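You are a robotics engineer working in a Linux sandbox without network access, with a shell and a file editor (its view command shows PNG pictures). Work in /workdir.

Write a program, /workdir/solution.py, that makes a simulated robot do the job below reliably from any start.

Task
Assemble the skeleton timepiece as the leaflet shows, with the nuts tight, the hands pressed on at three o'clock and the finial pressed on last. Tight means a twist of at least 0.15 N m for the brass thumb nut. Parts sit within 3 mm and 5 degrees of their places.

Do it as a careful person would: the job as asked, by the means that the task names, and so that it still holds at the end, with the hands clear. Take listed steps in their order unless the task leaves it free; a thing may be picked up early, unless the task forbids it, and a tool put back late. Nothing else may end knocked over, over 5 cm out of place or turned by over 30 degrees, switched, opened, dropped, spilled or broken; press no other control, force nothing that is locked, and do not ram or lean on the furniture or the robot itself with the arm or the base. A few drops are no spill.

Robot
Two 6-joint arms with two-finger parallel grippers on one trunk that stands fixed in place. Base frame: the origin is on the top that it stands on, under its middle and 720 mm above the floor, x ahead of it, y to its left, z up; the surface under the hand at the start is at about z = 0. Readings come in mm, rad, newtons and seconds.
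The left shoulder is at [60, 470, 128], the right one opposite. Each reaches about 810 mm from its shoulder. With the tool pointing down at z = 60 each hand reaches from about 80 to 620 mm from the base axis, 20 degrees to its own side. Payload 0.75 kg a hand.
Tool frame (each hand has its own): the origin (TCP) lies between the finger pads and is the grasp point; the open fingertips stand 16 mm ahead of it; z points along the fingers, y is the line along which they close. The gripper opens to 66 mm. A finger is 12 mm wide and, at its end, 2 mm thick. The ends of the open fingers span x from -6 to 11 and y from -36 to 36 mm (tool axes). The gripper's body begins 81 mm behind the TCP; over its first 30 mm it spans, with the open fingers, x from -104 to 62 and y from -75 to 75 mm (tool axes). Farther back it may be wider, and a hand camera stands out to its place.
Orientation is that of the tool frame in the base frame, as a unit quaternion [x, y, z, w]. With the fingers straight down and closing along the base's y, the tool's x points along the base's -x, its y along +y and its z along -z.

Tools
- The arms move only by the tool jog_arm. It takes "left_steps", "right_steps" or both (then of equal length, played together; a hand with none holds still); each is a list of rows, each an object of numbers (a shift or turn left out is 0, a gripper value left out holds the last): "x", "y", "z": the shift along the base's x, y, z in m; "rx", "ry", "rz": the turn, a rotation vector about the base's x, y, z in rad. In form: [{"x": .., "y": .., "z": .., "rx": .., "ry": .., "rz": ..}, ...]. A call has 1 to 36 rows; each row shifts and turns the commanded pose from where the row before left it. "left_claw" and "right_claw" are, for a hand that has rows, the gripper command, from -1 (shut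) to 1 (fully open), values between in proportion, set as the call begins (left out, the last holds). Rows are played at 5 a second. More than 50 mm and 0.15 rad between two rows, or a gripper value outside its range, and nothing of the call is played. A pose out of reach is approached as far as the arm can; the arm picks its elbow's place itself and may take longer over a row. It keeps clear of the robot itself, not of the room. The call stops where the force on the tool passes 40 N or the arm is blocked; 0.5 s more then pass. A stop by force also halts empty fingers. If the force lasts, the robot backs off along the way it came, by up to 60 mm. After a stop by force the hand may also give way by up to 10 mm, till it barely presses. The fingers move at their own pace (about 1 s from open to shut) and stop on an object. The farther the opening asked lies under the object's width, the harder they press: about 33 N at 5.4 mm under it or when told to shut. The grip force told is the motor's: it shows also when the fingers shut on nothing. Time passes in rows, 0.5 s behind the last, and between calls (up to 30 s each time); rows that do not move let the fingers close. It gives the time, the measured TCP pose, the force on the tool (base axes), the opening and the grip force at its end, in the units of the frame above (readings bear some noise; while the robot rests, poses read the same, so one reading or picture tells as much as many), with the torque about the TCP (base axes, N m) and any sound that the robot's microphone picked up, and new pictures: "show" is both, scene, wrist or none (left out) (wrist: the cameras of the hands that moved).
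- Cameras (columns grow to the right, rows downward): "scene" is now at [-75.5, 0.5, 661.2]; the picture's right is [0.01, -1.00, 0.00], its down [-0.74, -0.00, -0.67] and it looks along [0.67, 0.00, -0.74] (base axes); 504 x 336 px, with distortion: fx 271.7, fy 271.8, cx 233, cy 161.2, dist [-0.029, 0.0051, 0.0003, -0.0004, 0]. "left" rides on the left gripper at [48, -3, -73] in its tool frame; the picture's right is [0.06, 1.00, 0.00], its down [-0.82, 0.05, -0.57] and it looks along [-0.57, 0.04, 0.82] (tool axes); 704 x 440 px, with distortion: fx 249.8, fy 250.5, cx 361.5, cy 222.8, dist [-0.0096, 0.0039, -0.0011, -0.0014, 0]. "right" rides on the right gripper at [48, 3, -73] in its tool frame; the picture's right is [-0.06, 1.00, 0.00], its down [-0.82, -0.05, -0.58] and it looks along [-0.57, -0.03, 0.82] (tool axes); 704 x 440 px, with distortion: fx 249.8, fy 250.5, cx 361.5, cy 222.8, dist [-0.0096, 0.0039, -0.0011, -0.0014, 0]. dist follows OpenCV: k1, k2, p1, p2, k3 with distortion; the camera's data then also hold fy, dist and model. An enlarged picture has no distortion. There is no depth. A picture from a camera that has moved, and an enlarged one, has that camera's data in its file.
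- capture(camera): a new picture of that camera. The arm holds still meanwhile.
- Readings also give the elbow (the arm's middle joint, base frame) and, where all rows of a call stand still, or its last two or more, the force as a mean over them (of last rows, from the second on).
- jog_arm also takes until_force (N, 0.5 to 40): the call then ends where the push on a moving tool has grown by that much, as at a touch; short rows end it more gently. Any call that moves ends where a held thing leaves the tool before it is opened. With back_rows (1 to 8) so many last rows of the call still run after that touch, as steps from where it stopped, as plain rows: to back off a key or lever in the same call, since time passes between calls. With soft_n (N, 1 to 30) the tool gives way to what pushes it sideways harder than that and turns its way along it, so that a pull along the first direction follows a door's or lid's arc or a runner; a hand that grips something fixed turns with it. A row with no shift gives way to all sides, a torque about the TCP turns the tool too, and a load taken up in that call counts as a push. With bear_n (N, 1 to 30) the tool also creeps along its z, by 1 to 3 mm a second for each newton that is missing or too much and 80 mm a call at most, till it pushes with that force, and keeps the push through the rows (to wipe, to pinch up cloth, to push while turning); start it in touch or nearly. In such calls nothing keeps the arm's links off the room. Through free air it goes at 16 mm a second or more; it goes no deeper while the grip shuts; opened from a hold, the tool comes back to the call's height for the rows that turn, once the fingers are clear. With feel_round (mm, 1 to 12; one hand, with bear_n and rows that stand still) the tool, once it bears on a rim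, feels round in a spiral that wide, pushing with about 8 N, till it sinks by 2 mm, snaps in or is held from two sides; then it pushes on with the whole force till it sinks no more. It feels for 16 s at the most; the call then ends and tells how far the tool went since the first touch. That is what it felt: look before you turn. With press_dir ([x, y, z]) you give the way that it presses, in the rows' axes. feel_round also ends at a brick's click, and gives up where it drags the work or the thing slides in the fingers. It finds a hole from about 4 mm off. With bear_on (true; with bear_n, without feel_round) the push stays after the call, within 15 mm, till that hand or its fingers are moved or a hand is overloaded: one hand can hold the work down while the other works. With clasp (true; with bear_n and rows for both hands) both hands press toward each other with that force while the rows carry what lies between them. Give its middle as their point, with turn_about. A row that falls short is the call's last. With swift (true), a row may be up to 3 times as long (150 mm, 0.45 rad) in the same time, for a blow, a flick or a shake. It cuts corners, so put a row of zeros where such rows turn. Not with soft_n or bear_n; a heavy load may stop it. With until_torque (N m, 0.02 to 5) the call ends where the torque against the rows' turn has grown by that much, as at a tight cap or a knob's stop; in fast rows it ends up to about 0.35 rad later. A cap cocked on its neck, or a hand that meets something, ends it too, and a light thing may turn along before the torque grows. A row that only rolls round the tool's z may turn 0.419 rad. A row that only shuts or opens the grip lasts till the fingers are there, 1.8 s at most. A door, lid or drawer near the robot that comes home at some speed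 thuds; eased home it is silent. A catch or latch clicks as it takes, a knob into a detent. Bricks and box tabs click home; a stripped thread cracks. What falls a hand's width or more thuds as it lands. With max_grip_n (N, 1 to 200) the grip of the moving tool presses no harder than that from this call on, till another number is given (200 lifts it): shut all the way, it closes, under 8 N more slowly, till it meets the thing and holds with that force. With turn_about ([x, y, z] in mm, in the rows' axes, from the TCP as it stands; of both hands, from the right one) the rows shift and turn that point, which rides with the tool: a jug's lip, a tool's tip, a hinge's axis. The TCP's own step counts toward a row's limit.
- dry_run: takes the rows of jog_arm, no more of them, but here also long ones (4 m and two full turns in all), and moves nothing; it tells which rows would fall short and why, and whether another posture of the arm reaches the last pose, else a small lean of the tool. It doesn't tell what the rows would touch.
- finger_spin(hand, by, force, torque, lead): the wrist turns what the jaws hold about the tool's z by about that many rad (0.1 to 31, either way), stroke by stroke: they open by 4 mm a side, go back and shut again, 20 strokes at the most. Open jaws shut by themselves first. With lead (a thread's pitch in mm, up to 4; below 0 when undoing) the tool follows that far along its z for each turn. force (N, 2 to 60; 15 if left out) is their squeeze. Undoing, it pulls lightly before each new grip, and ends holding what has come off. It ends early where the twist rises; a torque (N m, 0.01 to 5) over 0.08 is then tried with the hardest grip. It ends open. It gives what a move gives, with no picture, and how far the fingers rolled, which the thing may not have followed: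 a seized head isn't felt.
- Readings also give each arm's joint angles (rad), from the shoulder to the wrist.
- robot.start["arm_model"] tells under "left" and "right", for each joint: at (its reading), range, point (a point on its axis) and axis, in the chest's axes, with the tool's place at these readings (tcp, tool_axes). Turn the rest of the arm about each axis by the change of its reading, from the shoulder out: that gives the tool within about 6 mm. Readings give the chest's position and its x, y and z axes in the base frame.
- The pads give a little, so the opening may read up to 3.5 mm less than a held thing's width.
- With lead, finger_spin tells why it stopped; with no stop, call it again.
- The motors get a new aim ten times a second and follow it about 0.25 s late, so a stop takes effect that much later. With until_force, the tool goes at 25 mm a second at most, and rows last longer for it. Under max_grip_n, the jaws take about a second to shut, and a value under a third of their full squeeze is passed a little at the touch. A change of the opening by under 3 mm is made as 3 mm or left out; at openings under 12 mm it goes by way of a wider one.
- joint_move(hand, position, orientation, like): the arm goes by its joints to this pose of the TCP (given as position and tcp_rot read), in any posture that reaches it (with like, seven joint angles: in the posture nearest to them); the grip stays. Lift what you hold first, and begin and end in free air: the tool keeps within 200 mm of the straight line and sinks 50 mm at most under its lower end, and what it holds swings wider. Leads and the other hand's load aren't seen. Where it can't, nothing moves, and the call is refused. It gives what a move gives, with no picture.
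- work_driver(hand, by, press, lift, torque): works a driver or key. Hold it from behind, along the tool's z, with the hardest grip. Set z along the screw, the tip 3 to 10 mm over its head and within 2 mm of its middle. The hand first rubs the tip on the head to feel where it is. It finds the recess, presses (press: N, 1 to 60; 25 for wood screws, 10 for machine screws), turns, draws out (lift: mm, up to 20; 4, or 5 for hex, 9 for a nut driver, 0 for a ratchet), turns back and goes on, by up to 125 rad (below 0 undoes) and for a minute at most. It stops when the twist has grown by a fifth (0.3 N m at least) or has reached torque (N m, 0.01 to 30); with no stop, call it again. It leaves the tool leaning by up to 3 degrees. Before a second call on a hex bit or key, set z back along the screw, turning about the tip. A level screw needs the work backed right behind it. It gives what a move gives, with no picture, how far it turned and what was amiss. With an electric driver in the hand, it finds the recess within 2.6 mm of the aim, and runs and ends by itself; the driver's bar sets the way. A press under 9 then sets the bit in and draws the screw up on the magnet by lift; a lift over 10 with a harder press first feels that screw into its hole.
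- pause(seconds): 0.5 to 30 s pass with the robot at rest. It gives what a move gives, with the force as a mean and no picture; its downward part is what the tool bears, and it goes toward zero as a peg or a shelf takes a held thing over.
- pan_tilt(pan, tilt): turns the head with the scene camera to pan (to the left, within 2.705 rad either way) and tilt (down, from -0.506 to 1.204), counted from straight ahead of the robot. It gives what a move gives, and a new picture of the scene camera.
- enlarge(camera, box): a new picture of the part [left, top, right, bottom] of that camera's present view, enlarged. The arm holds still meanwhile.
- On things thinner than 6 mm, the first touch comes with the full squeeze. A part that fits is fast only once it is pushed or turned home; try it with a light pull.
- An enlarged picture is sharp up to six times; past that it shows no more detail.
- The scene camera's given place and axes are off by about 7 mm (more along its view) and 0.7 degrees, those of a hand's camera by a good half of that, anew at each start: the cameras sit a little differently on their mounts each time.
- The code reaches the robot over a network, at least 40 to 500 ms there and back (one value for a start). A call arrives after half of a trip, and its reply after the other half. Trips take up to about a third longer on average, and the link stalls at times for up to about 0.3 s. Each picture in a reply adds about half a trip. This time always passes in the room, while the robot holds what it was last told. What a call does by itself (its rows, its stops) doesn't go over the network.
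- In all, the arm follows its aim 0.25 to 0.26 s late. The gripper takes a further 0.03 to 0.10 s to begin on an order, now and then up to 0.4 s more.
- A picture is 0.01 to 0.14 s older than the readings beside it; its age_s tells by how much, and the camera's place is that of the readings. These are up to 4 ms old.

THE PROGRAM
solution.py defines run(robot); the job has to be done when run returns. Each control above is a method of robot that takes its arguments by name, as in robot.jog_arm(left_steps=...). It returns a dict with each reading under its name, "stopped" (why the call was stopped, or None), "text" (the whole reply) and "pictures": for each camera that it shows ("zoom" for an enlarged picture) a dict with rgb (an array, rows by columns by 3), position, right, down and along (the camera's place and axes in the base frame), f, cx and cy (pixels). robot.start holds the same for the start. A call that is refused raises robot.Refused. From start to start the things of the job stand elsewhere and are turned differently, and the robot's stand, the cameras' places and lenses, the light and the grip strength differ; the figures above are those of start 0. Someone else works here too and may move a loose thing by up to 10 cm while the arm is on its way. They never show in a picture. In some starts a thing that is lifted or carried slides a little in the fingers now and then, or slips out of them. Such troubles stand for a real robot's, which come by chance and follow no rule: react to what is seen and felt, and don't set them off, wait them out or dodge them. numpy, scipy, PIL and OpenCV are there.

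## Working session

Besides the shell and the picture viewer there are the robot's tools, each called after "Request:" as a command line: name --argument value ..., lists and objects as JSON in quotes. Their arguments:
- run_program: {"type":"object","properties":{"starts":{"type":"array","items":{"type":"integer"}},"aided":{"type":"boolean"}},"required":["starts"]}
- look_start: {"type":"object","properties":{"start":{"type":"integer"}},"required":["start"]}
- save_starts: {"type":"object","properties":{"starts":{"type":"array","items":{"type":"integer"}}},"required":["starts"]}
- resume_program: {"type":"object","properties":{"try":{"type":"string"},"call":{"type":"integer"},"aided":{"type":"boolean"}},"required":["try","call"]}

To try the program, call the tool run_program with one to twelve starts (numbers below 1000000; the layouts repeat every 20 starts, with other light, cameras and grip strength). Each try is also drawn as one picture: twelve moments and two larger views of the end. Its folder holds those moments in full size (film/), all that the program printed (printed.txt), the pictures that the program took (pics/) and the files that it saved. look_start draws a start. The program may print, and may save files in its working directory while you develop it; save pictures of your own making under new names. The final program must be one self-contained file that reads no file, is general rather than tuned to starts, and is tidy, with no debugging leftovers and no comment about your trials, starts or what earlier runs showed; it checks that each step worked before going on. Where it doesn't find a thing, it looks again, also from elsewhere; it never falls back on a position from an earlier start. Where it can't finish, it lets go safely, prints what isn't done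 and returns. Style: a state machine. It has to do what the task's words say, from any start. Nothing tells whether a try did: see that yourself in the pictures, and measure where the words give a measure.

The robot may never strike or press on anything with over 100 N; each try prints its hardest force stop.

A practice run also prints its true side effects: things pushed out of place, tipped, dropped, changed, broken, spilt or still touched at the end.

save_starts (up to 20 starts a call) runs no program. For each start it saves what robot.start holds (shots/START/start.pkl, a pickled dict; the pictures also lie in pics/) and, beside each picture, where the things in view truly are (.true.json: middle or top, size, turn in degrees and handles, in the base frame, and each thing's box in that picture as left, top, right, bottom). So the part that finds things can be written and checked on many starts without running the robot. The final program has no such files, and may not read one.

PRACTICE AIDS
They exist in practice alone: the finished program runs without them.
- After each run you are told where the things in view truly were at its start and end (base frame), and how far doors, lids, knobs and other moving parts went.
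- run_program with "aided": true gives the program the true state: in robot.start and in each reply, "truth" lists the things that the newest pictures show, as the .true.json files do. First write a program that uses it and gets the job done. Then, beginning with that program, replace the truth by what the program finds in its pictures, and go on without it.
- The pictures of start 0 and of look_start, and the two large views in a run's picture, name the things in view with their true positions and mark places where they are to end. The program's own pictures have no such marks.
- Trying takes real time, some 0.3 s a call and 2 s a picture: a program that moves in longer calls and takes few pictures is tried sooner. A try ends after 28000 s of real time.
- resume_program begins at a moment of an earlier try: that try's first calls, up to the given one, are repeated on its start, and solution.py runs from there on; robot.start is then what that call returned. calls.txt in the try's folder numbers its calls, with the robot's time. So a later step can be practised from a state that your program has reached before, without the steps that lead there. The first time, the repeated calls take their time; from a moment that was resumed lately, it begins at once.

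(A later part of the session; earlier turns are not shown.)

```bash
cd /workdir && cat src/f_arm.py src/g_plate.py
```

```text
# -------------------------------------------------------------------- arms

class Mishap(Exception):
    """A step went wrong in a way that can be tried again."""


JOINTS = [0, 1, 3, 4, 5, 6]
JERKS = np.array([1.5, 3, 5, 1, 1, 1.5]) / 1000
STIFFNESS = np.array([43, 265, 227, 10.4, 37, 10.4])
OPEN = 66
TIP = np.array([2.5, 0, 16])


def tool_axes(bearing, lean):
    """The fingers point down, leaning out along a bearing; the camera is on the side behind that bearing."""
    return rot(EZ * bearing) @ rot(EY * (np.pi - lean))


def finger_section(back, opening, side):
    """The four corners of a finger, so far back from its tip (tool frame)."""
    near, far = 7.4 + 0.2 * back + 0.9 * max(back - 52, 0), -2.4 - 0.35 * back
    inner, outer = opening / 2 + 0.1 * back, opening / 2 + 1.6 + 0.46 * back
    return np.array([[x, side * y, TIP[2] - back] for x in (near, far) for y in (inner, outer)])


def finger_edges(opening):
    lines = []
    for side in (-1, 1):
        tip, back = finger_section(0, opening, side), finger_section(30, opening, side)
        for A, B, n in (tip[1], back[1], 16), (tip[2], back[2], 14), (tip[0], tip[2], 10):
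            lines.append((A + 0.06 * (B - A), A + 0.94 * (B - A), n))
    return [Lines(lines)]


class Arm:
    """One arm: its kinematics, its joints' friction, its gripper and its camera.

    Joint angles are those that the motors read; poses are true ones, as far as `errors`
    (six joint offsets, a small turn of the camera and a small shift of the hand) is known.
    """

    def __init__(self, robot, side):
        self.robot, self.side = robot, side
        start, model = robot.start, robot.start["arm_model"][side]
        points = np.array(model["point"])[JOINTS]
        upper = points[2] - points[1]
        self.shoulder = points[1] + start["chest position"]
        self.links = np.linalg.norm([upper, points[4] - points[2], model["tcp"] - points[4]], axis=1)
        self.sign = np.sign(model["axis"][0][2])
        self.knee = np.arctan2(cross(model["axis"][1], EZ) @ upper, upper[2]) - model["at"][1]
        self.range = np.array(model["range"])[JOINTS]
        self.range[2, 0], self.range[3], self.range[4, 0] = self.knee + 0.25, (-1.9, 1.9), 0.2
        self.errors, self.snapped = np.zeros(12), False
        self.note(start)
        self.lose_aim()
        self.friction = np.array([6, 13, 9, 2, 2.5, 4.5]) / 1000
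        self.told_mount = inv(self.forward(self.q)) @ self.told_camera(start["pictures"][side])
        self.mount = self.told_mount
        self.wide = Picture(start["pictures"][side], self.camera())
        self.mat = np.array([85.0, 120.0, 150.0])

    # Kinematics

    def forward(self, q):
        waist = rot(EZ * self.sign * q[0])
        upper, fore = waist @ rot(EY * (q[1] + self.knee)), waist @ rot(EY * (q[1] + q[2]))
        hand = fore @ rot(EZ * self.sign * q[3]) @ rot(EY * q[4]) @ rot(EZ * self.sign * q[5])
        return pose(self.shoulder + np.c_[upper[:, 2], fore[:, 2], hand[:, 2]] @ self.links, hand)

    def inverse(self, T):
        """Joint angles for a pose or an array of poses; out of reach, the arm is stretched."""
        R, (a, b, c) = T[..., :3, :3], self.links
        x, y, z = np.moveaxis(T[..., :3, 3] - c * R[..., 2] - self.shoulder, -1, 0)
        waist = np.arctan2(y, x)
        bend = np.arccos(np.clip((x * x + y * y + z * z - a * a - b * b) / (2 * a * b), -1, 1))
        upper = np.arctan2(np.hypot(x, y), z) - np.arctan2(b * np.sin(bend), a + b * np.cos(bend))
        M = Rotation.from_euler("ZY", np.stack([waist, upper + bend], -1)).inv().as_matrix() @ R
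        return np.stack([self.sign * waist, upper - self.knee, bend + self.knee,
                         self.sign * np.arctan2(M[..., 1, 2], M[..., 0, 2]), np.arccos(np.clip(M[..., 2, 2], -1, 1)),
                         self.sign * np.arctan2(M[..., 2, 1], -M[..., 2, 0])], -1)

    def joints(self, T):
        return self.inverse(T @ pose(-self.errors[9:])) - self.errors[:6]

    def leeway(self, T):
        """How far the joints are from their limits at a pose (negative: out of reach)."""
        q = self.joints(T)
        return np.minimum(q - self.range[:, 0], self.range[:, 1] - q).min(-1)

    def reachable(self, T):
        """The pose itself or, if that is out of reach, the nearest one with the hand leaning about its fingertips."""
        if self.leeway(T) > 0:
            return T
        tip = apply(T, TIP)
        across = unit(cross(EZ, tip - self.shoulder))
        poses = np.array([moved(T, np.r_[across * lean, 0, 0, 0], tip) for lean in sorted(np.arange(-0.7, 0.7, 0.02), key=abs)])
        able = self.leeway(poses) > 0
        if not able.any():
            raise Mishap("the way is out of reach")
        return poses[able.argmax()]

    def tool(self, q=None):
        return self.forward((self.q if q is None else q) + self.errors[:6]) @ pose(self.errors[9:])

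    def camera(self, errors=None):
        errors = self.errors if errors is None else errors
        return self.forward(self.q + errors[:6]) @ moved(self.mount, errors[6:], TIP)

    def bearing(self, point):
        return heading(point - self.shoulder)

    # Moving

    def ask(self, control, **arguments):
        try:
            reply = getattr(self.robot, control)(**arguments)
        except self.robot.Refused as refusal:
            raise Mishap(f"{control} was refused: {refusal}") from refusal
        self.snapped |= "snap" in (reply.get("heard") or "")
        return reply

    def note(self, reply):
        side = self.side
        self.q = self.inverse(pose(reply[side + "_position"], Rotation.from_quat(reply[side + "_tcp_rot"]).as_matrix()))
        self.opening = reply[side + "_grip_width"]
        self.force, self.torque = np.array(reply[side + "_wrist_force"]), np.array(reply[side + "_torque"])
        self.stopped, self.text = reply["stopped"], reply["text"]

    def command(self, aims, opening=None, **options):
        """Sends the motors' aim through these joint angles."""
        rows, before = [], self.forward(self.aim)
        for aim in aims:
            after = self.forward(aim)
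            step = np.r_[(after[:3, 3] - before[:3, 3]) / 1000, rotvec(after[:3, :3] @ before[:3, :3].T)]
            n = int(max(np.linalg.norm(step[:3]) / 0.049, np.linalg.norm(step[3:]) / 0.149) / (3 if options.get("swift") else 1)) + 1
            rows += [dict(zip(("x", "y", "z", "rx", "ry", "rz"), map(float, step / n)))] * n
            before = after
        if opening is not None:
            options[self.side + "_claw"] = float(np.clip(2 * opening / OPEN - 1, -1, 1))
        self.aim = aims[-1]
        for first in range(0, len(rows), 36):
            self.note(self.ask("jog_arm", **{self.side + "_steps": rows[first:first + 36]}, **options))
            if self.stopped:
                self.lose_aim()
                if "until_torque" in options:
                    return
                raise Mishap(self.stopped)

    def lose_aim(self):
        """After the robot has moved its aim by itself, takes it to be where the arm is."""
        self.aim, self.due, self.sure, self.way = self.q.copy(), self.q.copy(), False, np.zeros(6)

    def fix_aim(self):
        """In free air, sets the motors' aim to a known pose."""
        T = self.forward(self.aim)
        self.note(self.ask("joint_move", hand=self.side, position=T[:3, 3].tolist(), like=np.insert(self.aim, 2, 0).tolist(),
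                           orientation=Rotation.from_matrix(T[:3, :3]).as_quat().tolist()))
        self.due, self.sure, self.way = self.q.copy(), True, np.zeros(6)

    def play(self, q):
        """How far each joint trails its aim; the shoulder's friction grows with its load."""
        wrist = self.forward(q) @ pose(-self.links[2] * EZ)
        return self.friction * [1, 0.42 + np.hypot(*(wrist[:3, 3] - self.shoulder)[:2]) / 900, 1, 1, 1, 1]

    def follow(self, path, opening=None, touching=False, **options):
        """Moves the joints through a path. A joint that turns back is first led across its friction.

        A joint that stays still is relieved of its strain, so that it doesn't creep.
        The path begins where the joints are or, when `touching` something, where they would be without it.
        """
        aims, aim, q = [], self.aim, self.due if touching else self.q
        moving = np.abs(path - q).max(0) > 1e-9
        for goal in path:
            step = goal - q
            step[(np.abs(step) < 0.0007) & (step * self.way <= 0)] = 0
            way = moving * np.where(step == 0, self.way, np.sign(step))
            aim, q, self.way = aim + step + (way - self.way) * self.play(goal), q + step, way
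            aims.append(aim)
        self.due = q
        self.command(aims, opening, **options)

    def line(self, start, end, pace=45):
        """Joint angles along a straight move, `pace` mm or less to a row."""
        shift, twist = end[:3, 3] - start[:3, 3], rotvec(end[:3, :3] @ start[:3, :3].T)
        n = int(max(np.linalg.norm(shift) / pace, np.linalg.norm(twist) / 0.13)) + 1
        poses = [pose(start[:3, 3] + s * shift, rot(s * twist) @ start[:3, :3]) for s in np.arange(1, n + 1) / n]
        return [self.joints(self.reachable(T)) for T in poses]

    def arc(self, start, end):
        """Joint angles along an even move of all joints."""
        coarse = np.array([self.forward(q) for q in np.linspace(start, end, 9)])
        length = np.linalg.norm(np.diff(coarse[:, :3, 3], axis=0), axis=1).max() * 8
        twist = max(np.linalg.norm(rotvec(B[:3, :3] @ A[:3, :3].T)) for A, B in zip(coarse, coarse[1:])) * 8
        return list(np.linspace(start, end, int(max(length / 46, twist / 0.14)) + 2)[1:])

    def travel(self, T, opening=None):
        """Swings the arm to a pose, never lower on the way than a straight line would be."""
        if not self.sure:
            self.fix_aim()
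        path = self.arc(self.q, self.joints(self.reachable(T)))
        poses = np.array([self.tool(q) for q in path])
        poses[:, 2, 3] = np.maximum(poses[:, 2, 3], np.linspace(self.tool()[2, 3], T[2, 3], len(path) + 1)[1:])
        self.follow([high if leeway > 0 else q for q, high, leeway in zip(path, self.joints(poses), self.leeway(poses))], opening)

    def glide(self, T, pace=45, opening=None):
        self.follow(self.line(self.tool(), T, pace), opening)

    def steer(self, T, points, slack=1.0, gain=1.0):
        """A short move that brings some points of the tool to where pose T has them, in height within the slack.

        The big joints move in jerks, so they are left still where the others can make up for them.
        """
        def error(q):
            tool = self.tool(q)
            miss = (apply(tool, points) - apply(T, points)) / [0.2, 0.2, slack]
            return np.r_[miss.ravel(), rotvec(tool @ inv(T)) / [0.005, 0.005, 0.012]]

        goal = self.joints(T)
        J = np.stack([error(goal + 1e-4 * e) / 1e-4 for e in np.eye(6)], 1)
        risk, plans = ((J * JERKS) ** 2).sum(0), []
        for still in product((False, True), repeat=6):
            still, miss = np.array(still), self.q - goal
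            miss[~still] = np.linalg.lstsq(J[:, ~still], -J[:, still] @ miss[still], rcond=None)[0]
            plans.append((((J @ miss) ** 2).sum() + risk[~still].sum(), goal + miss))
        self.inch(self.q, self.q + gain * (min(plans, key=lambda plan: plan[0])[1] - self.q))

    def sink(self, depth, point, touching=False):
        """Lowers a point of the tool by the shoulder alone, which keeps it closely in line."""
        start, shoulder = self.due if touching else self.q, np.eye(6)[1]
        rate = (apply(self.tool(start), point) - apply(self.tool(start + 1e-4 * shoulder), point))[2] / 1e-4
        self.inch(start, start + shoulder * depth / rate, touching)

    def inch(self, start, end, touching=False):
        rows = int(np.linalg.norm((self.tool(start) - self.tool(end))[:3, 3]) / 5) + 2
        self.follow(list(np.linspace(start, end, rows)[1:]) + [end], touching=touching)

    def stir(self, size=1.0):
        """Circles the fingertips in a widening spiral, pressing down a little harder."""
        s = np.linspace(0, 1, 19)[1:]
        radius, phase = size * (0.35 + 0.65 * s), 6 * np.pi * s
        shifts = np.c_[0 * s, 0.005 * s, 0 * s, 0.022 * radius * np.sin(phase), 0.014 * radius * np.cos(phase), 0 * s]
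        rest = shifts[-1] * np.eye(6)[1]
        self.due = self.due + rest
        self.command(list(self.aim + shifts) + [self.aim + rest])

    def wiggle(self, radius):
        """Works the whole hand round a small level circle."""
        shifts = np.vstack([ring(radius, 0, 8), ring(radius, 0, 8)[:2], np.zeros((2, 3))])
        self.follow([self.joints(pose(shift) @ self.tool(self.due)) for shift in shifts], touching=True)

    def push(self, force, point):
        """Strains the joints so that a point of the tool presses straight down harder by so many newtons."""
        rates = np.array([apply(self.tool(self.q + 1e-4 * e) - self.tool(), point)[2] for e in np.eye(6)]) / 1e-4
        strain = -force * rates / 1000 / STIFFNESS
        self.due = self.due + strain
        self.command([self.aim + share * strain for share in np.linspace(0, 1, int(abs(force) / 4) + 2)[1:]])

    def relax(self):
        """Takes the strain out of the joints, so that the hand stays put when it lets go."""
        self.follow([self.q, self.q], touching=True)

    def set_fingers(self, opening, **options):
        self.command([self.aim], opening, **options)

    def gauge_friction(self):
        """Rocks all joints to and fro, and takes their friction from how far they trail."""
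        here, lags = self.aim, []
        for way in (1, -1, 1, -1):
            self.command([here - way * 0.035] * 2 + [here - way * 0.02, here - way * 0.01, here, here])
            lags.append(way * (here - self.q))
        found = np.clip(np.mean(lags, axis=0) * self.friction / self.play(here), 0.001, 0.025)
        self.friction = self.friction + [0.75, 0.75, 0.35, 0.5, 0.3, 0.6] * (found - self.friction)
        self.way = -np.ones(6)
        trace('friction', self.friction * 1000)  #dev

    # Seeing

    @staticmethod
    def told_camera(data):
        return pose(data["position"], square_up(np.c_[data["right"], data["down"], data["along"]]))

    def picture(self, X=None, masked=True):
        """A new picture: the whole view, or an enlargement that takes in the points X."""
        if X is None:
            data = self.ask("capture", camera=self.side)["pictures"][self.side]
        else:
            data = self.ask("enlarge", camera=self.side, box=self.box(X))["pictures"]["zoom"]
        self.q = self.inverse(self.told_camera(data) @ inv(self.told_mount))
        picture = Picture(data, self.camera())
        if masked:
            self.mask_fingers(picture)
        if X is None:
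            mat = mat_colour(picture)
            self.mat = self.mat if mat is None else mat
        return picture

    def box(self, X):
        self.wide.camera, size = self.camera(), self.wide.size
        uv = np.clip(self.wide.project(X), 0, size)
        span = np.ceil(size * np.clip((np.ptp(uv, axis=0) / size).max(), 1 / 6, 1)).astype(int)
        corner = np.clip((uv.min(0) + uv.max(0) - span) / 2, 0, size - span).astype(int)
        return [int(v) for v in np.r_[corner, corner + span]]

    def mask_fingers(self, picture):
        for side in (-1, 1):
            for backs in (-0.6, 50), (50, 72):
                sections = np.vstack([finger_section(back, self.opening - 0.8, side) for back in backs])
                sections += [[0.7, 0, 0], [0.7, 1.2 * side, 0], [-0.7, 0, 0], [-0.7, 1.2 * side, 0]] * 2
                picture.block(apply(self.tool(), sections))

    def find_mount(self):
        """Finds where the camera truly sits, from the fingertips' outline at two openings."""
        views = []
        for opening in (24, OPEN):
            self.set_fingers(opening)
            span = TIP + [[x, y, 0] for x in (-28, 22) for y in (-self.opening / 2 - 22, self.opening / 2 + 22)]
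            views.append((self.picture(apply(self.tool(), span), masked=False), self.opening))
        tool, prior = self.tool(), stiffness(0.001, 8)
        toward = unit(apply(tool, TIP) - self.camera()[:3, 3])
        guesses = [pose(toward * depth) @ tool for depth in np.arange(-12, 12.1, 1.5)]
        fits = [seek_edges(picture, finger_edges(opening), guesses, TIP, prior, 12) for picture, opening in views]
        if min(fit.support for fit in fits) < 0.5:
            raise Mishap("the fingertips were not made out")
        weights = [fit.information[3:, 3:] for fit in fits]
        tip = np.linalg.solve(sum(weights), sum(w @ fit.pivot for w, fit in zip(weights, fits)))
        self.mount = pose(TIP - apply(inv(tool), tip)) @ self.mount

    def viewpoint(self, point, distance, bearing, lean, slant):
        """The tool's pose from which the camera sees a point at a slant to the fingers."""
        R = tool_axes(bearing, lean)
        return pose(point - R @ (self.mount[:3, 3] + distance * rot(-slant * EY) @ EZ), R)


# ------------------------------------------------- the plate and calibration

PLATE_MARKS = PLATE_BODY[1:] + PLATE_POSTS


def seek_plate(picture, mat, shape, near, reach):
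    """Looks for the plate in a wide picture, within reach of a pose; gives its fit or None."""
    plan, T = Plan(picture, mat, near[:3, 3], reach + 190, 0.35), near
    for reach, step in (reach, 0.12), (20, 0.03):
        area, T = max((plan.match(PLATE, T @ turn(EZ * k * step), reach) for k in range(-4, 5)), key=lambda m: m[0])
    if area < 9000:
        return None
    scale = picture.scale(T[:3, 3])
    reaches = np.round(np.array([12, 12, 9, 6, 4, 3]) * scale) + 1
    fit = fit_edges([picture], PLATE_BODY[:1], T, np.zeros(3), stiffness(0.05, 15), reaches)
    guesses = [fit.T @ pose(shift) for shift in np.vstack([np.zeros(3), 5 * np.eye(3), -5 * np.eye(3)])]
    fit = max((fit_edges([picture], PLATE_BODY[:1] + shape, T, np.zeros(3), stiffness(0.05, 10), (6, 5, 4, 3, 3, 2)) for T in guesses),
              key=lambda fit: fit.support)
    return fit if fit.support > 0.6 else None


class Tracker:
    """Follows the plate, with what is mounted on it, through one arm's pictures taken near one post."""

    def __init__(self, arm, shape, T, tip):
        self.arm, self.shape, self.T, self.tip = arm, shape, T, tip
        self.doubt, self.tool = np.linalg.inv(stiffness(0.02, 4)), None

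    def update(self, picture, screens):
        tool = self.arm.tool()
        gone = 0 if self.tool is None else np.linalg.norm((tool - self.tool)[:3, 3]) + 60 * np.linalg.norm(rotvec(tool @ inv(self.tool)))
        doubt = self.doubt + np.linalg.inv(stiffness(0.004, 0.5 + 0.025 * gone))
        reach = min(3 * np.sqrt(doubt.diagonal()[3:].max()), 12)
        away = unit(apply(self.T, self.tip) - picture.eye)
        guesses = [pose(away * depth) @ self.T for depth in (np.arange(-7, 8, 3.5) if reach > 6 else [0])]
        fit = seek_edges(picture, self.shape, guesses, self.tip, np.linalg.inv(doubt), reach, screens, 3, self.T)
        trace('plate', fit.support, fit.count, apply(fit.T, self.tip) - apply(self.T, self.tip), np.degrees(rotvec(fit.T))) if fit.support < 0.6 or np.abs(apply(fit.T, self.tip) - apply(self.T, self.tip)).max() > 0.8 else 0; mark((PLATE, fit.T))  #dev
        if fit.support > 0.42:
            self.T, self.tool, self.doubt = fit.T, tool, np.linalg.inv(np.linalg.inv(doubt) + fit.information / 3)
        return fit.support > 0.42


class Calibration:
    """Learns the arms' errors and the plate's place from views of the plate (a Kalman filter)."""

    def __init__(self, arms):
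        self.arms = arms
        self.x = np.zeros(3 + 12 * len(arms))
        self.P = np.diag(np.r_[500, 500, 1, np.tile([0.03, 0.02, 0.02, 0.05, 0.03, 0.05] + [0.007] * 3 + [1.2] * 3, len(arms))] ** 2)

    @staticmethod
    def plate_at(x):
        return pose([x[0], x[1], PLATE_LEVEL], rot(EZ * x[2]))

    def forget_plate(self):
        self.P[:3], self.P[:, :3] = 0, 0
        self.P[:3, :3] = np.diag([500.0, 500, 1]) ** 2

    def share(self, arm):
        first = 3 + 12 * self.arms.index(arm)
        return slice(first, first + 12)

    def learn(self, arm, fit):
        """Takes in a fit of the plate in the arm's latest picture; gives the plate's pose."""
        seen, pivot, own = inv(arm.camera()) @ fit.T, apply(inv(fit.T), fit.pivot), self.share(arm)

        def misfit(x):
            T, plate = arm.camera(x[own]) @ seen, self.plate_at(x)
            return np.r_[rotvec(T[:3, :3] @ plate[:3, :3].T), apply(T, pivot) - apply(plate, pivot)]

        x = self.x
        for _ in range(4):
            r = misfit(x)
            H = np.stack([(misfit(x + 1e-5 * e) - r) / 1e-5 for e in np.eye(len(x))], 1)
            jitter = H[:, own][:, :6] * [0.002, 0.002, 0.002, 0.004, 0.003, 0.008]
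            noise = 2 * np.linalg.inv(fit.information + stiffness(1, 300)) + jitter @ jitter.T
            gain = self.P @ H.T @ np.linalg.inv(H @ self.P @ H.T + noise)
            x = self.x - gain @ (r + H @ (self.x - x))
        self.x, self.P = x, self.P - gain @ H @ self.P
        for each in self.arms:
            each.errors = x[self.share(each)]
        return self.plate_at(x)
```

```bash
cd /workdir && cat src/h_scene.py src/i_grasp.py src/j_scout.py
```

```text
# ------------------------------------------------------------------- scene

BENCH, BENCH_HALF, BENCH_DENSITY = np.array([400.0, 0, 12]), np.array([320, 560]), 0.7
CARRY_HEIGHT = 150


def bench_plan(picture, mat):
    return Plan(picture, mat, BENCH, BENCH_HALF, BENCH_DENSITY)


def signed_distance(mask):
    out, within = (cv2.distanceTransform(m.astype(np.uint8), cv2.DIST_L2, 5) for m in (~mask, mask))
    return np.minimum(out, 1000) / BENCH_DENSITY - np.minimum(within, 1000) / BENCH_DENSITY


class Scene:
    """What is known to be on the bench: the plate, the parts, the mat, and low or bulky clutter."""

    def __init__(self):
        self.plate = Thing(PLATE, pose([400, 0, PLATE_LEVEL]))
        self.parts = []
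        self.maps = None

    def things(self, without=None):
        return [thing for thing in [self.plate] + self.parts if thing is not without]

    def screens(self, point, reach, without=None):
        return [(thing.kind.solids, thing.T) for thing in self.things(without)
                if np.linalg.norm(thing.middle - point) < reach + thing.kind.radius]

    def assembly(self):
        """The shape of the plate with what is mounted on it."""
        return PLATE_MARKS + [Mounted(part.kind.solids, inv(self.plate.T) @ part.T) for part in self.parts if part.mounted]

    def move_plate(self, T):
        shift = T @ inv(self.plate.T)
        for thing in [self.plate] + [part for part in self.parts if part.mounted]:
            thing.T = shift @ thing.T

    def accounts_for(self, picture, point):
        """Whether a known part is seen at a point."""
        return any(picture.covers(apply(part.T, part.kind.corners), point, 4) for part in self.parts)

    def map_clutter(self, views):
        """Marks what no view shows as ground and no known thing accounts for."""
        blue = ground = low = strange = False
        for picture, mat in views:
            plan = bench_plan(picture, mat)
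            near, unknown = plan.within(430), ~plan.covered(self.things())
            blue, ground = blue | plan.blue & near, ground | (plan.ground > 0.7) & near
            low = low | (plan.small() > 0.5) & unknown & near
            strange = strange | (plan.strange() > 0.5) & unknown
        blue = cv2.morphologyEx(blue.astype(np.uint8), cv2.MORPH_OPEN, np.ones((15, 15), np.uint8))
        mat = cv2.fillConvexPoly(np.zeros_like(blue), cv2.boxPoints(cv2.minAreaRect(cv2.findNonZero(blue))).astype(np.int32), 1)
        covered = np.zeros_like(blue)
        cv2.fillConvexPoly(covered, cv2.convexHull(self.cells(apply(self.plate.T, PLATE.corners))), 1)
        masks = mat > 0, low & ~ground, bulky(strange & ~ground & (covered == 0), BENCH_DENSITY)
        self.maps = np.dstack([signed_distance(mask) for mask in masks])

    @staticmethod
    def cells(X):
        cells = (np.clip(X[..., :2] - BENCH[:2], -BENCH_HALF, BENCH_HALF - 3) + BENCH_HALF) * BENCH_DENSITY
        return np.round(cells).astype(np.int32)

    def aside(self, X):
        """How far points are, seen from above, from the mat, from low clutter and from bulky things."""
        if self.maps is None:
            return np.zeros(len(X)), np.full(len(X), 100.0), 560 - X[:, 0]
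        cells = self.cells(X)
        return self.maps[cells[:, 1], cells[:, 0]].T

    def free_places(self, part):
        """The roomiest level place for a part in each of some stretches of the bench."""
        X = np.array([[x, y, 35.0] for x in range(170, 500, 10) for y in range(-300, 300, 10)])
        mat, low, bulk = self.aside(X)
        gaps = [thing.kind.distance(apply(inv(thing.T), X - EZ * 15)) for thing in self.things(part)]
        room = np.minimum.reduce(gaps + [low + 8, bulk - 20, np.abs(mat) + 14]) - min(part.kind.radius, 30)
        X[:, 2], merit = np.where(mat < 0, MAT, TABLE), np.minimum(room, 30) - 0.02 * np.abs(X[:, 0] - 300) - 5 * (mat > 0)
        stretches = [np.flatnonzero((X[:, 1] >= y) & (X[:, 1] < y + 120) & (room > 10)) for y in range(-300, 300, 120)]
        return [X[stretch[merit[stretch].argmax()]] for stretch in stretches if len(stretch)]

    def distance(self, X, without=None, floor_allowance=0):
        """How far each point is from everything (up to 25 mm). Clutter is given a cautious height."""
        flat = X.reshape(-1, 3)
        z, (mat, low, bulk) = flat[:, 2], self.aside(flat)
        d = np.minimum.reduce([np.minimum(z - TABLE, outside(mat, z, -99, MAT)) + floor_allowance,
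                               outside(low, z, -99, 24), outside(bulk - 8, z, -99, 95 - np.minimum(bulk, 0))])
        for thing in self.things(without):
            corners = apply(thing.T, thing.kind.corners)
            near = np.flatnonzero(z < corners[:, 2].max() + 25)
            near = near[((flat[near, :2] > corners.min(0)[:2] - 25) & (flat[near, :2] < corners.max(0)[:2] + 25)).all(1)]
            d[near] = np.minimum(d[near], thing.kind.distance(apply(inv(thing.T), flat[near])))
        return np.minimum(d, 25).reshape(X.shape[:-1])


@lru_cache(64)
def hand_points(opening):
    """Points on the fingers and the gripper's body (tool frame), and the extra room that each needs."""
    points, room = [], []
    for back in (0, 3, 7, 12, 18, 25, 33, 42, 52, 62):
        for side in (-1, 1):
            a, b, c, d = finger_section(back, opening, side)
            rim = [a, b, c, d, (a + c) / 2, (b + d) / 2] + [(a + b) / 2, (c + d) / 2, (3 * b + d) / 4, (b + 3 * d) / 4] * (back > 20)
            points += rim
            room += [0.06 * back] * len(rim)
    body = [(x, y, -81) for x in np.linspace(-104, 62, 10) for y in np.linspace(-75, 75, 9)]
    body += [(x, y, z) for z in (-100, -125) for x in (-104, 70) for y in np.linspace(-75, 75, 9)]
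    body += [(x, y, -68) for x in (38, 62) for y in (-22, 0, 22)]
    return np.vstack([points, body]), np.r_[room, [9] * len(body)]


# ------------------------------------------------------------ grasp planning

PAD = TIP - 4 * EZ
SPINS = np.array([turn(EZ * a) for a in rad(np.arange(0, 360, 11.25))])
# Round parts lie in the fingers like octagons: they stay as they are only at every fourth spin.
UNSTEADINESS = np.tile([12, 7, 0, 7], 8)
NEVER = 1000.0


class Hold:
    """A way of holding a part: the tool's pose in the part's frame, closing along y."""

    def __init__(self, kind, band, pitch, height):
        radius, low, high = band
        self.pitch, self.width = pitch, 2 * radius
        self.opening, self.least = min(OPEN, self.width + 13), 0.92 * self.width - 3.5
        self.T = pose(EZ * height, tool_axes(0, pitch)) @ pose(-PAD)
        x, _, z = apply(inv(self.T), np.outer(np.arange(low + 0.25, high, 0.5), EZ)).T
        back = TIP[2] - z
        self.contact = 0.5 * ((back > 1) & (back < 24) & (x > -1 - 0.35 * back) & (x < 6 + 0.2 * back)).sum()
        self.cost = 12 * np.exp(-self.contact / 4)
        self.others = [solid for solid in kind.solids if kind is not BRIDGE and (isinstance(solid, Slab) or solid.r0 > radius + 0.6)]

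    def spin_costs(self, kind):
        """What it costs, for each of the SPINS, that the shut fingers come near the rest of the part or may turn it."""
        if kind is BRIDGE:
            return np.where(SPINS[:, 1, 0] < -0.999, 0, NEVER)
        X = placed((SPINS if kind.keyed else SPINS[:1]) @ self.T, hand_points(self.width)[0])
        gap = np.minimum.reduce([solid.distance(X).min(-1) for solid in self.others] + [np.full(len(X), 9)])
        return np.where(gap < 1, NEVER, np.maximum(3.5 - gap, 0) ** 2) + UNSTEADINESS * kind.keyed


def holds(kind):
    for band in kind.bands:
        low, high = band[1:]
        for pitch in rad(np.arange(-170, 181, 10)):
            for height in np.linspace(low + 1, high - 1, int(np.clip((high - low) / 2.2, 4, 7))):
                hold = Hold(kind, band, pitch, height)
                if hold.contact >= 3:
                    yield hold


def placed(poses, X):
    return X @ np.swapaxes(poses[..., :3, :3], -1, -2) + poses[..., None, :3, 3]


def pose_costs(arm, scene, poses, opening, lift, without):
    """How awkward and how cramped each pose of the tool is, coming down to it from `lift` mm above."""
    costs = np.full(len(poses), NEVER)
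    lean = np.arccos(-np.clip(poses[:, 2, 2], -1, 1))
    leeway = np.minimum(arm.leeway(poses), arm.leeway(raised(poses, lift)))
    able = np.flatnonzero((lean < rad(62)) & (leeway > 0.08))
    if len(able):
        X, room = hand_points(opening)
        hand = placed(poses[able], X)
        gaps = scene.distance(hand, without, 3.5) - room
        tips = np.concatenate([hand[:, :36] + EZ * z for z in (10, 22, 36)], axis=1)
        gap = np.minimum(gaps.min(1), scene.distance(tips, without, 3.5).min(1))
        costs[able] = (0.25 * np.maximum(6 - gap, 0) ** 2 + 8 * np.maximum(1 - gap, 0) + 4 * lean[able] ** 2
                       + 30 * np.maximum(0.35 - leeway[able], 0) ** 2 + 0.15 * np.abs(arm.joints(poses[able])[:, 5]))
    return costs


class Move:
    """A planned move of one part: the tool's pose in the part's frame, and where the part is to go."""

    def __init__(self, cost, arm, part, hold=None, flip=None, grip=None, goal=None):
        self.cost, self.arm, self.part, self.hold, self.flip, self.grip, self.goal = cost, arm, part, hold, flip, grip, goal
        self.final = False


class Planner:
    """Finds the best way for one arm to take up a part and to put it down elsewhere."""

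    def __init__(self, arm, scene, part, T):
        self.arm, self.scene, self.part = arm, scene, part
        self.picks, kind = [], part.kind
        flips = [np.eye(4)] + [pose(2 * kind.centre, rot(EX * np.pi))] * kind.reversible
        for hold in holds(kind):
            for flip in flips:
                poses = T @ flip @ SPINS @ hold.T
                if poses[:, 2, 2].min() < -0.45:
                    costs = hold.cost + hold.spin_costs(kind) + 25 * poses[:, 2, 1] ** 2 * (abs(T[2, 2]) < 0.5)
                    able = costs < NEVER
                    costs[able] += pose_costs(arm, scene, poses[able], hold.opening, 60, part)
                    if costs.min() < NEVER:
                        self.picks.append((hold, flip, costs))
        self.picks.sort(key=lambda pick: pick[2].min())

    def best(self, goals, lift, keyed, extra=0):
        """The best move to one of these poses of the part, each with an extra cost; if keyed, goal k goes with spin k."""
        best = Move(NEVER, self.arm, self.part)
        for hold, flip, picks in self.picks:
            if picks.min() >= best.cost:
                break
            puts = extra + pose_costs(self.arm, self.scene, goals @ hold.T, min(OPEN, hold.width + 8), lift, self.part)
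            i, j = ((picks + puts).argmin(),) * 2 if keyed else (picks.argmin(), puts.argmin())
            if picks[i] + puts[j] < best.cost:
                best = Move(picks[i] + puts[j], self.arm, self.part, hold, flip, SPINS[i] @ hold.T, goals[j] @ inv(SPINS[i]))
        return best

    def to_seat(self, step):
        """A clock hand is held with its pointer toward the camera, where the fingers don't hide it."""
        facing = -SPINS[:, 0, 0]
        unseen = np.where(facing > 0.6, 16 * (1 - facing), NEVER) * (step.kind in (HOUR, MINUTE))
        move = self.best(self.scene.plate.T @ step.seat @ SPINS, step.travel + step.mouth[2] + 20, step.kind.keyed, unseen)
        move.final = True
        return move


def lying(kind, place, tilt):
    """The poses, one for each of the SPINS, in which a part rests on a place at a tilt about its y."""
    R = rot(EY * tilt)
    return pose(place) @ SPINS @ pose(EZ * -((kind.corners - kind.centre) @ R[2]).min() - R @ kind.centre, R)


def plan_move(arms, scene, part, step):
    """The best move for a part: to its seat, or to a free place from where that is easier."""
    planners = [Planner(arm, scene, part, part.T) for arm in arms]
    best = min((planner.to_seat(step) for planner in planners), key=lambda move: move.cost)
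    if best.cost < 14 or part.kind is BRIDGE:
        return best
    kind, places, total = part.kind, scene.free_places(part), best.cost - 8
    relays = []
    for place in places:
        T = lying(kind, place, 0)[0] @ turn(rotvec(scene.plate.T @ step.seat))
        relays.append((min((planner.best(T @ SPINS, 30, kind.keyed) for planner in planners), key=lambda move: move.cost), T))
    for relay, T in sorted(relays, key=lambda item: item[0].cost):
        if relay.cost < total - 2:
            onward = min(Planner(arm, scene, part, T).to_seat(step).cost for arm in arms)
            if relay.cost + onward < total:
                best, total = relay, relay.cost + onward
    tilts = [tilt for tilt in kind.resting_tilts() if 0 < tilt < angle(part.T[:3, 2], EZ) - 0.4]
    if total > 60 and tilts and not kind.reversible:
        goals = np.concatenate([lying(kind, place, way * tilts[0]) for place in places for way in (1, -1)])
        best = min([best] + [planner.best(goals, 30, False) for planner in planners], key=lambda move: move.cost)
    return best


# ------------------------------------------------------- getting about, looking

# Views of the plate for the left arm (mirrored for the right): place on the plate, distance, bearing, lean.
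PLATE_VIEWS = [((0, 0), 330, 0, 10), ((0, 60), 230, -50, 15), ((0, 0), 250, -70, 30), ((0, -30), 200, -20, 35),
               ((0, 60), 280, -150, 0), ((0, 40), 330, 40, 5), ((-20, 30), 170, -60, 25), ((0, 30), 260, -10, 15),
               ((0, 20), 300, -40, 5), ((0, 50), 220, 20, 20)]
CELLS = [(200, 130), (350, 130), (500, 130), (500, 380), (350, 380), (200, 380)]


class Scout:
    """Moves the arms about above the bench, and keeps the scene up to date with their cameras."""

    def __init__(self, robot):
        self.arms = [Arm(robot, "left"), Arm(robot, "right")]
        self.calibration = Calibration(self.arms)
        self.scene = Scene()
        self.false_leads = []

    @staticmethod
    def rest(arm):
        point = arm.shoulder * [1, 0.85, 0] + [220, 0, 260]
        T = pose(point, tool_axes(arm.bearing(point), 0))
        if np.linalg.norm(arm.tool()[:3, 3] - point) > 40:
            arm.travel(T)

    def travel(self, arm, T, opening=None):
        """Takes one arm to a pose, with the other out of its way."""
        self.rest(self.arms[1 - self.arms.index(arm)])
        arm.travel(T, opening)

    def nearest_arm(self, point):
        return min(self.arms, key=lambda arm: np.linalg.norm(arm.shoulder - point))

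    def view(self, arm, point, distance, bearing=0.0, lean=0.1, slant=0.17):
        """Takes the camera to where it sees a point, as nearly in the wanted way as it can."""
        X, room = hand_points(OPEN)
        ways = [(abs(extra) + 0.3 * pull + farther / 150, farther, pull, extra)
                for extra in rad(np.arange(-10, 50, 5)) for pull in (0, 0.3, 0.6, 1) for farther in (0, 20, 45, 80)]
        for _, farther, pull, extra in sorted(ways):
            T = arm.viewpoint(point, distance + farther, bearing + pull * wrap(arm.bearing(point) - bearing), lean + extra, slant)
            hand = apply(T, X)
            if arm.leeway(T) > 0.15 and hand[:, 2].min() > CARRY_HEIGHT and (self.scene.distance(hand) - room).min() > 10:
                self.travel(arm, T, OPEN)
                return True
        return False

    # The plate

    def sight_plate(self, arm, view, reach):
        """Looks at the plate in one way, and learns from it if it shows well."""
        (x, y), distance, bearing, lean = view
        if not self.view(arm, apply(self.scene.plate.T, [x, -arm.sign * y, 20]), distance, -arm.sign * rad(bearing), rad(lean)):
            return False
        shape = self.scene.assembly()
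        fit = seek_plate(arm.picture(), arm.mat, shape, self.scene.plate.T, reach)
        if fit is None:
            return False
        picture = arm.picture(apply(fit.T, PLATE.corners))
        fit = fit_edges([picture], shape, fit.T, np.zeros(3), stiffness(0.02, 5), (6, 4, 3, 2, 2))
        if fit.support < 0.7:
            return False
        self.scene.move_plate(self.calibration.learn(arm, fit))
        return True

    def calibrate(self, arm):
        arm.find_mount()
        good = 0
        for view in PLATE_VIEWS:
            good += self.sight_plate(arm, view, 40 if good else 150)
            if good == 6:
                break
        if good < 3:
            raise Mishap("the plate was not made out")
        arm.gauge_friction()

    def locate_plate(self):
        """Finds the plate anew, in case it was moved."""
        self.calibration.forget_plate()
        seen = 0
        for view, arm in product(PLATE_VIEWS[:4], self.arms):
            seen += self.sight_plate(arm, view, 30 if seen else 120)
            if seen == 2:
                return
        raise Mishap("the plate was not made out")

    # The parts

    def missing(self, kinds):
        """Those of the kinds of which fewer parts are known than the leaflet needs."""
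        known = [part.kind for part in self.scene.parts]
        return [kind for kind in kinds if known.count(kind) < sum(step.kind is kind for step in LEAFLET)]

    def accept(self, guess):
        """Notes a guessed part, unless its place is taken or all of its kind are mounted."""
        kind, middle = guess.kind, apply(guess.T, guess.kind.centre)
        taken = [part.middle for part in self.scene.parts] + [point for other, point in self.false_leads if other is kind]
        mounted = sum(part.kind is kind and part.mounted for part in self.scene.parts)
        if mounted == sum(step.kind is kind for step in LEAFLET) or any(np.linalg.norm(middle - point) < 9 for point in taken):
            return False
        self.scene.parts.append(Thing(kind, guess.T))
        return True

    def examine(self, spots, wanted, bearing):
        """Looks closely at spots (each with the picture that showed it); gives the looks that left doubt."""
        doubts, tried = [], []
        for seen_in, point in spots:
            near = [other for other in tried if np.linalg.norm(point - other) < 12]
            near += [doubt for doubt in doubts if np.linalg.norm(point - doubt.point) < 24]
            arm = self.nearest_arm(point)
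            if near or self.scene.accounts_for(seen_in, point) or not set(self.missing(wanted)) - {BRIDGE}:
                continue
            tried.append(point)
            if self.view(arm, point, 220, bearing, slant=0.45):
                sighting = Sighting(arm.picture(point + ring(52, 0, 8)), arm.mat, point)
                while not self.scene.accounts_for(sighting.picture, point):
                    guess = sighting.identify(KINDS, self.scene.things(), False)
                    if not (guess and guess.trust > 0.66 and self.accept(guess)):
                        doubts.append(sighting)
                        break
        return doubts

    def resolve(self, doubts, wanted):
        """Tries the missing kinds, in any posture, on close looks that showed no part standing flat."""
        weak = []
        for sighting in doubts:
            kinds = [kind for kind in self.missing(wanted) if kind is not BRIDGE]
            if kinds and not self.scene.accounts_for(sighting.picture, sighting.point):
                guess = sighting.identify(kinds, self.scene.things(), True)
                if guess and guess.trust > 0.55 and not (guess.trust > 0.7 and self.accept(guess)):
                    weak.append(guess)
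        for guess in sorted(weak, key=lambda guess: -guess.trust):
            if self.missing([guess.kind]):
                self.accept(guess)

    def sweep(self, points, wanted, bearing=0.0):
        """Looks down on these points, then closely at what stands out there; gives the wide pictures."""
        views, doubts, faint = [], [], []
        for arm in self.arms:
            spots = []
            for point in points:
                if self.nearest_arm(point) is arm and self.view(arm, point, 330, bearing):
                    picture = arm.picture()
                    views.append((picture, arm.mat))
                    if BRIDGE in self.missing(wanted):
                        fit = seek_bridge(picture, arm.mat, pose(point), 200, self.scene.things())
                        if fit and fit.support > 0.6:
                            self.scene.parts.append(Thing(BRIDGE, fit.T))
                    spots += [(strength, picture, picture.on_level(picture.project(spot), 24)[0])
                              for spot, strength in bench_plan(picture, arm.mat).spots(self.scene.things(), 385)]
            doubts += self.examine([spot[1:] for spot in spots if spot[0] > 0.6], wanted, bearing)
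            faint += [spot for spot in spots if spot[0] <= 0.6]
        self.resolve(doubts, wanted)
        faint = [spot[1:] for spot in sorted(faint, key=lambda spot: -spot[0]) if not self.scene.accounts_for(*spot[1:])]
        self.resolve(self.examine(faint[:6], wanted, bearing), wanted)
        return views

    def survey(self, wanted, bearing=0.0):
        points = [np.array([x, side * y, 20.0]) for side in (1, -1) for x, y in CELLS]
        self.scene.map_clutter(self.sweep(points, wanted, bearing))
```

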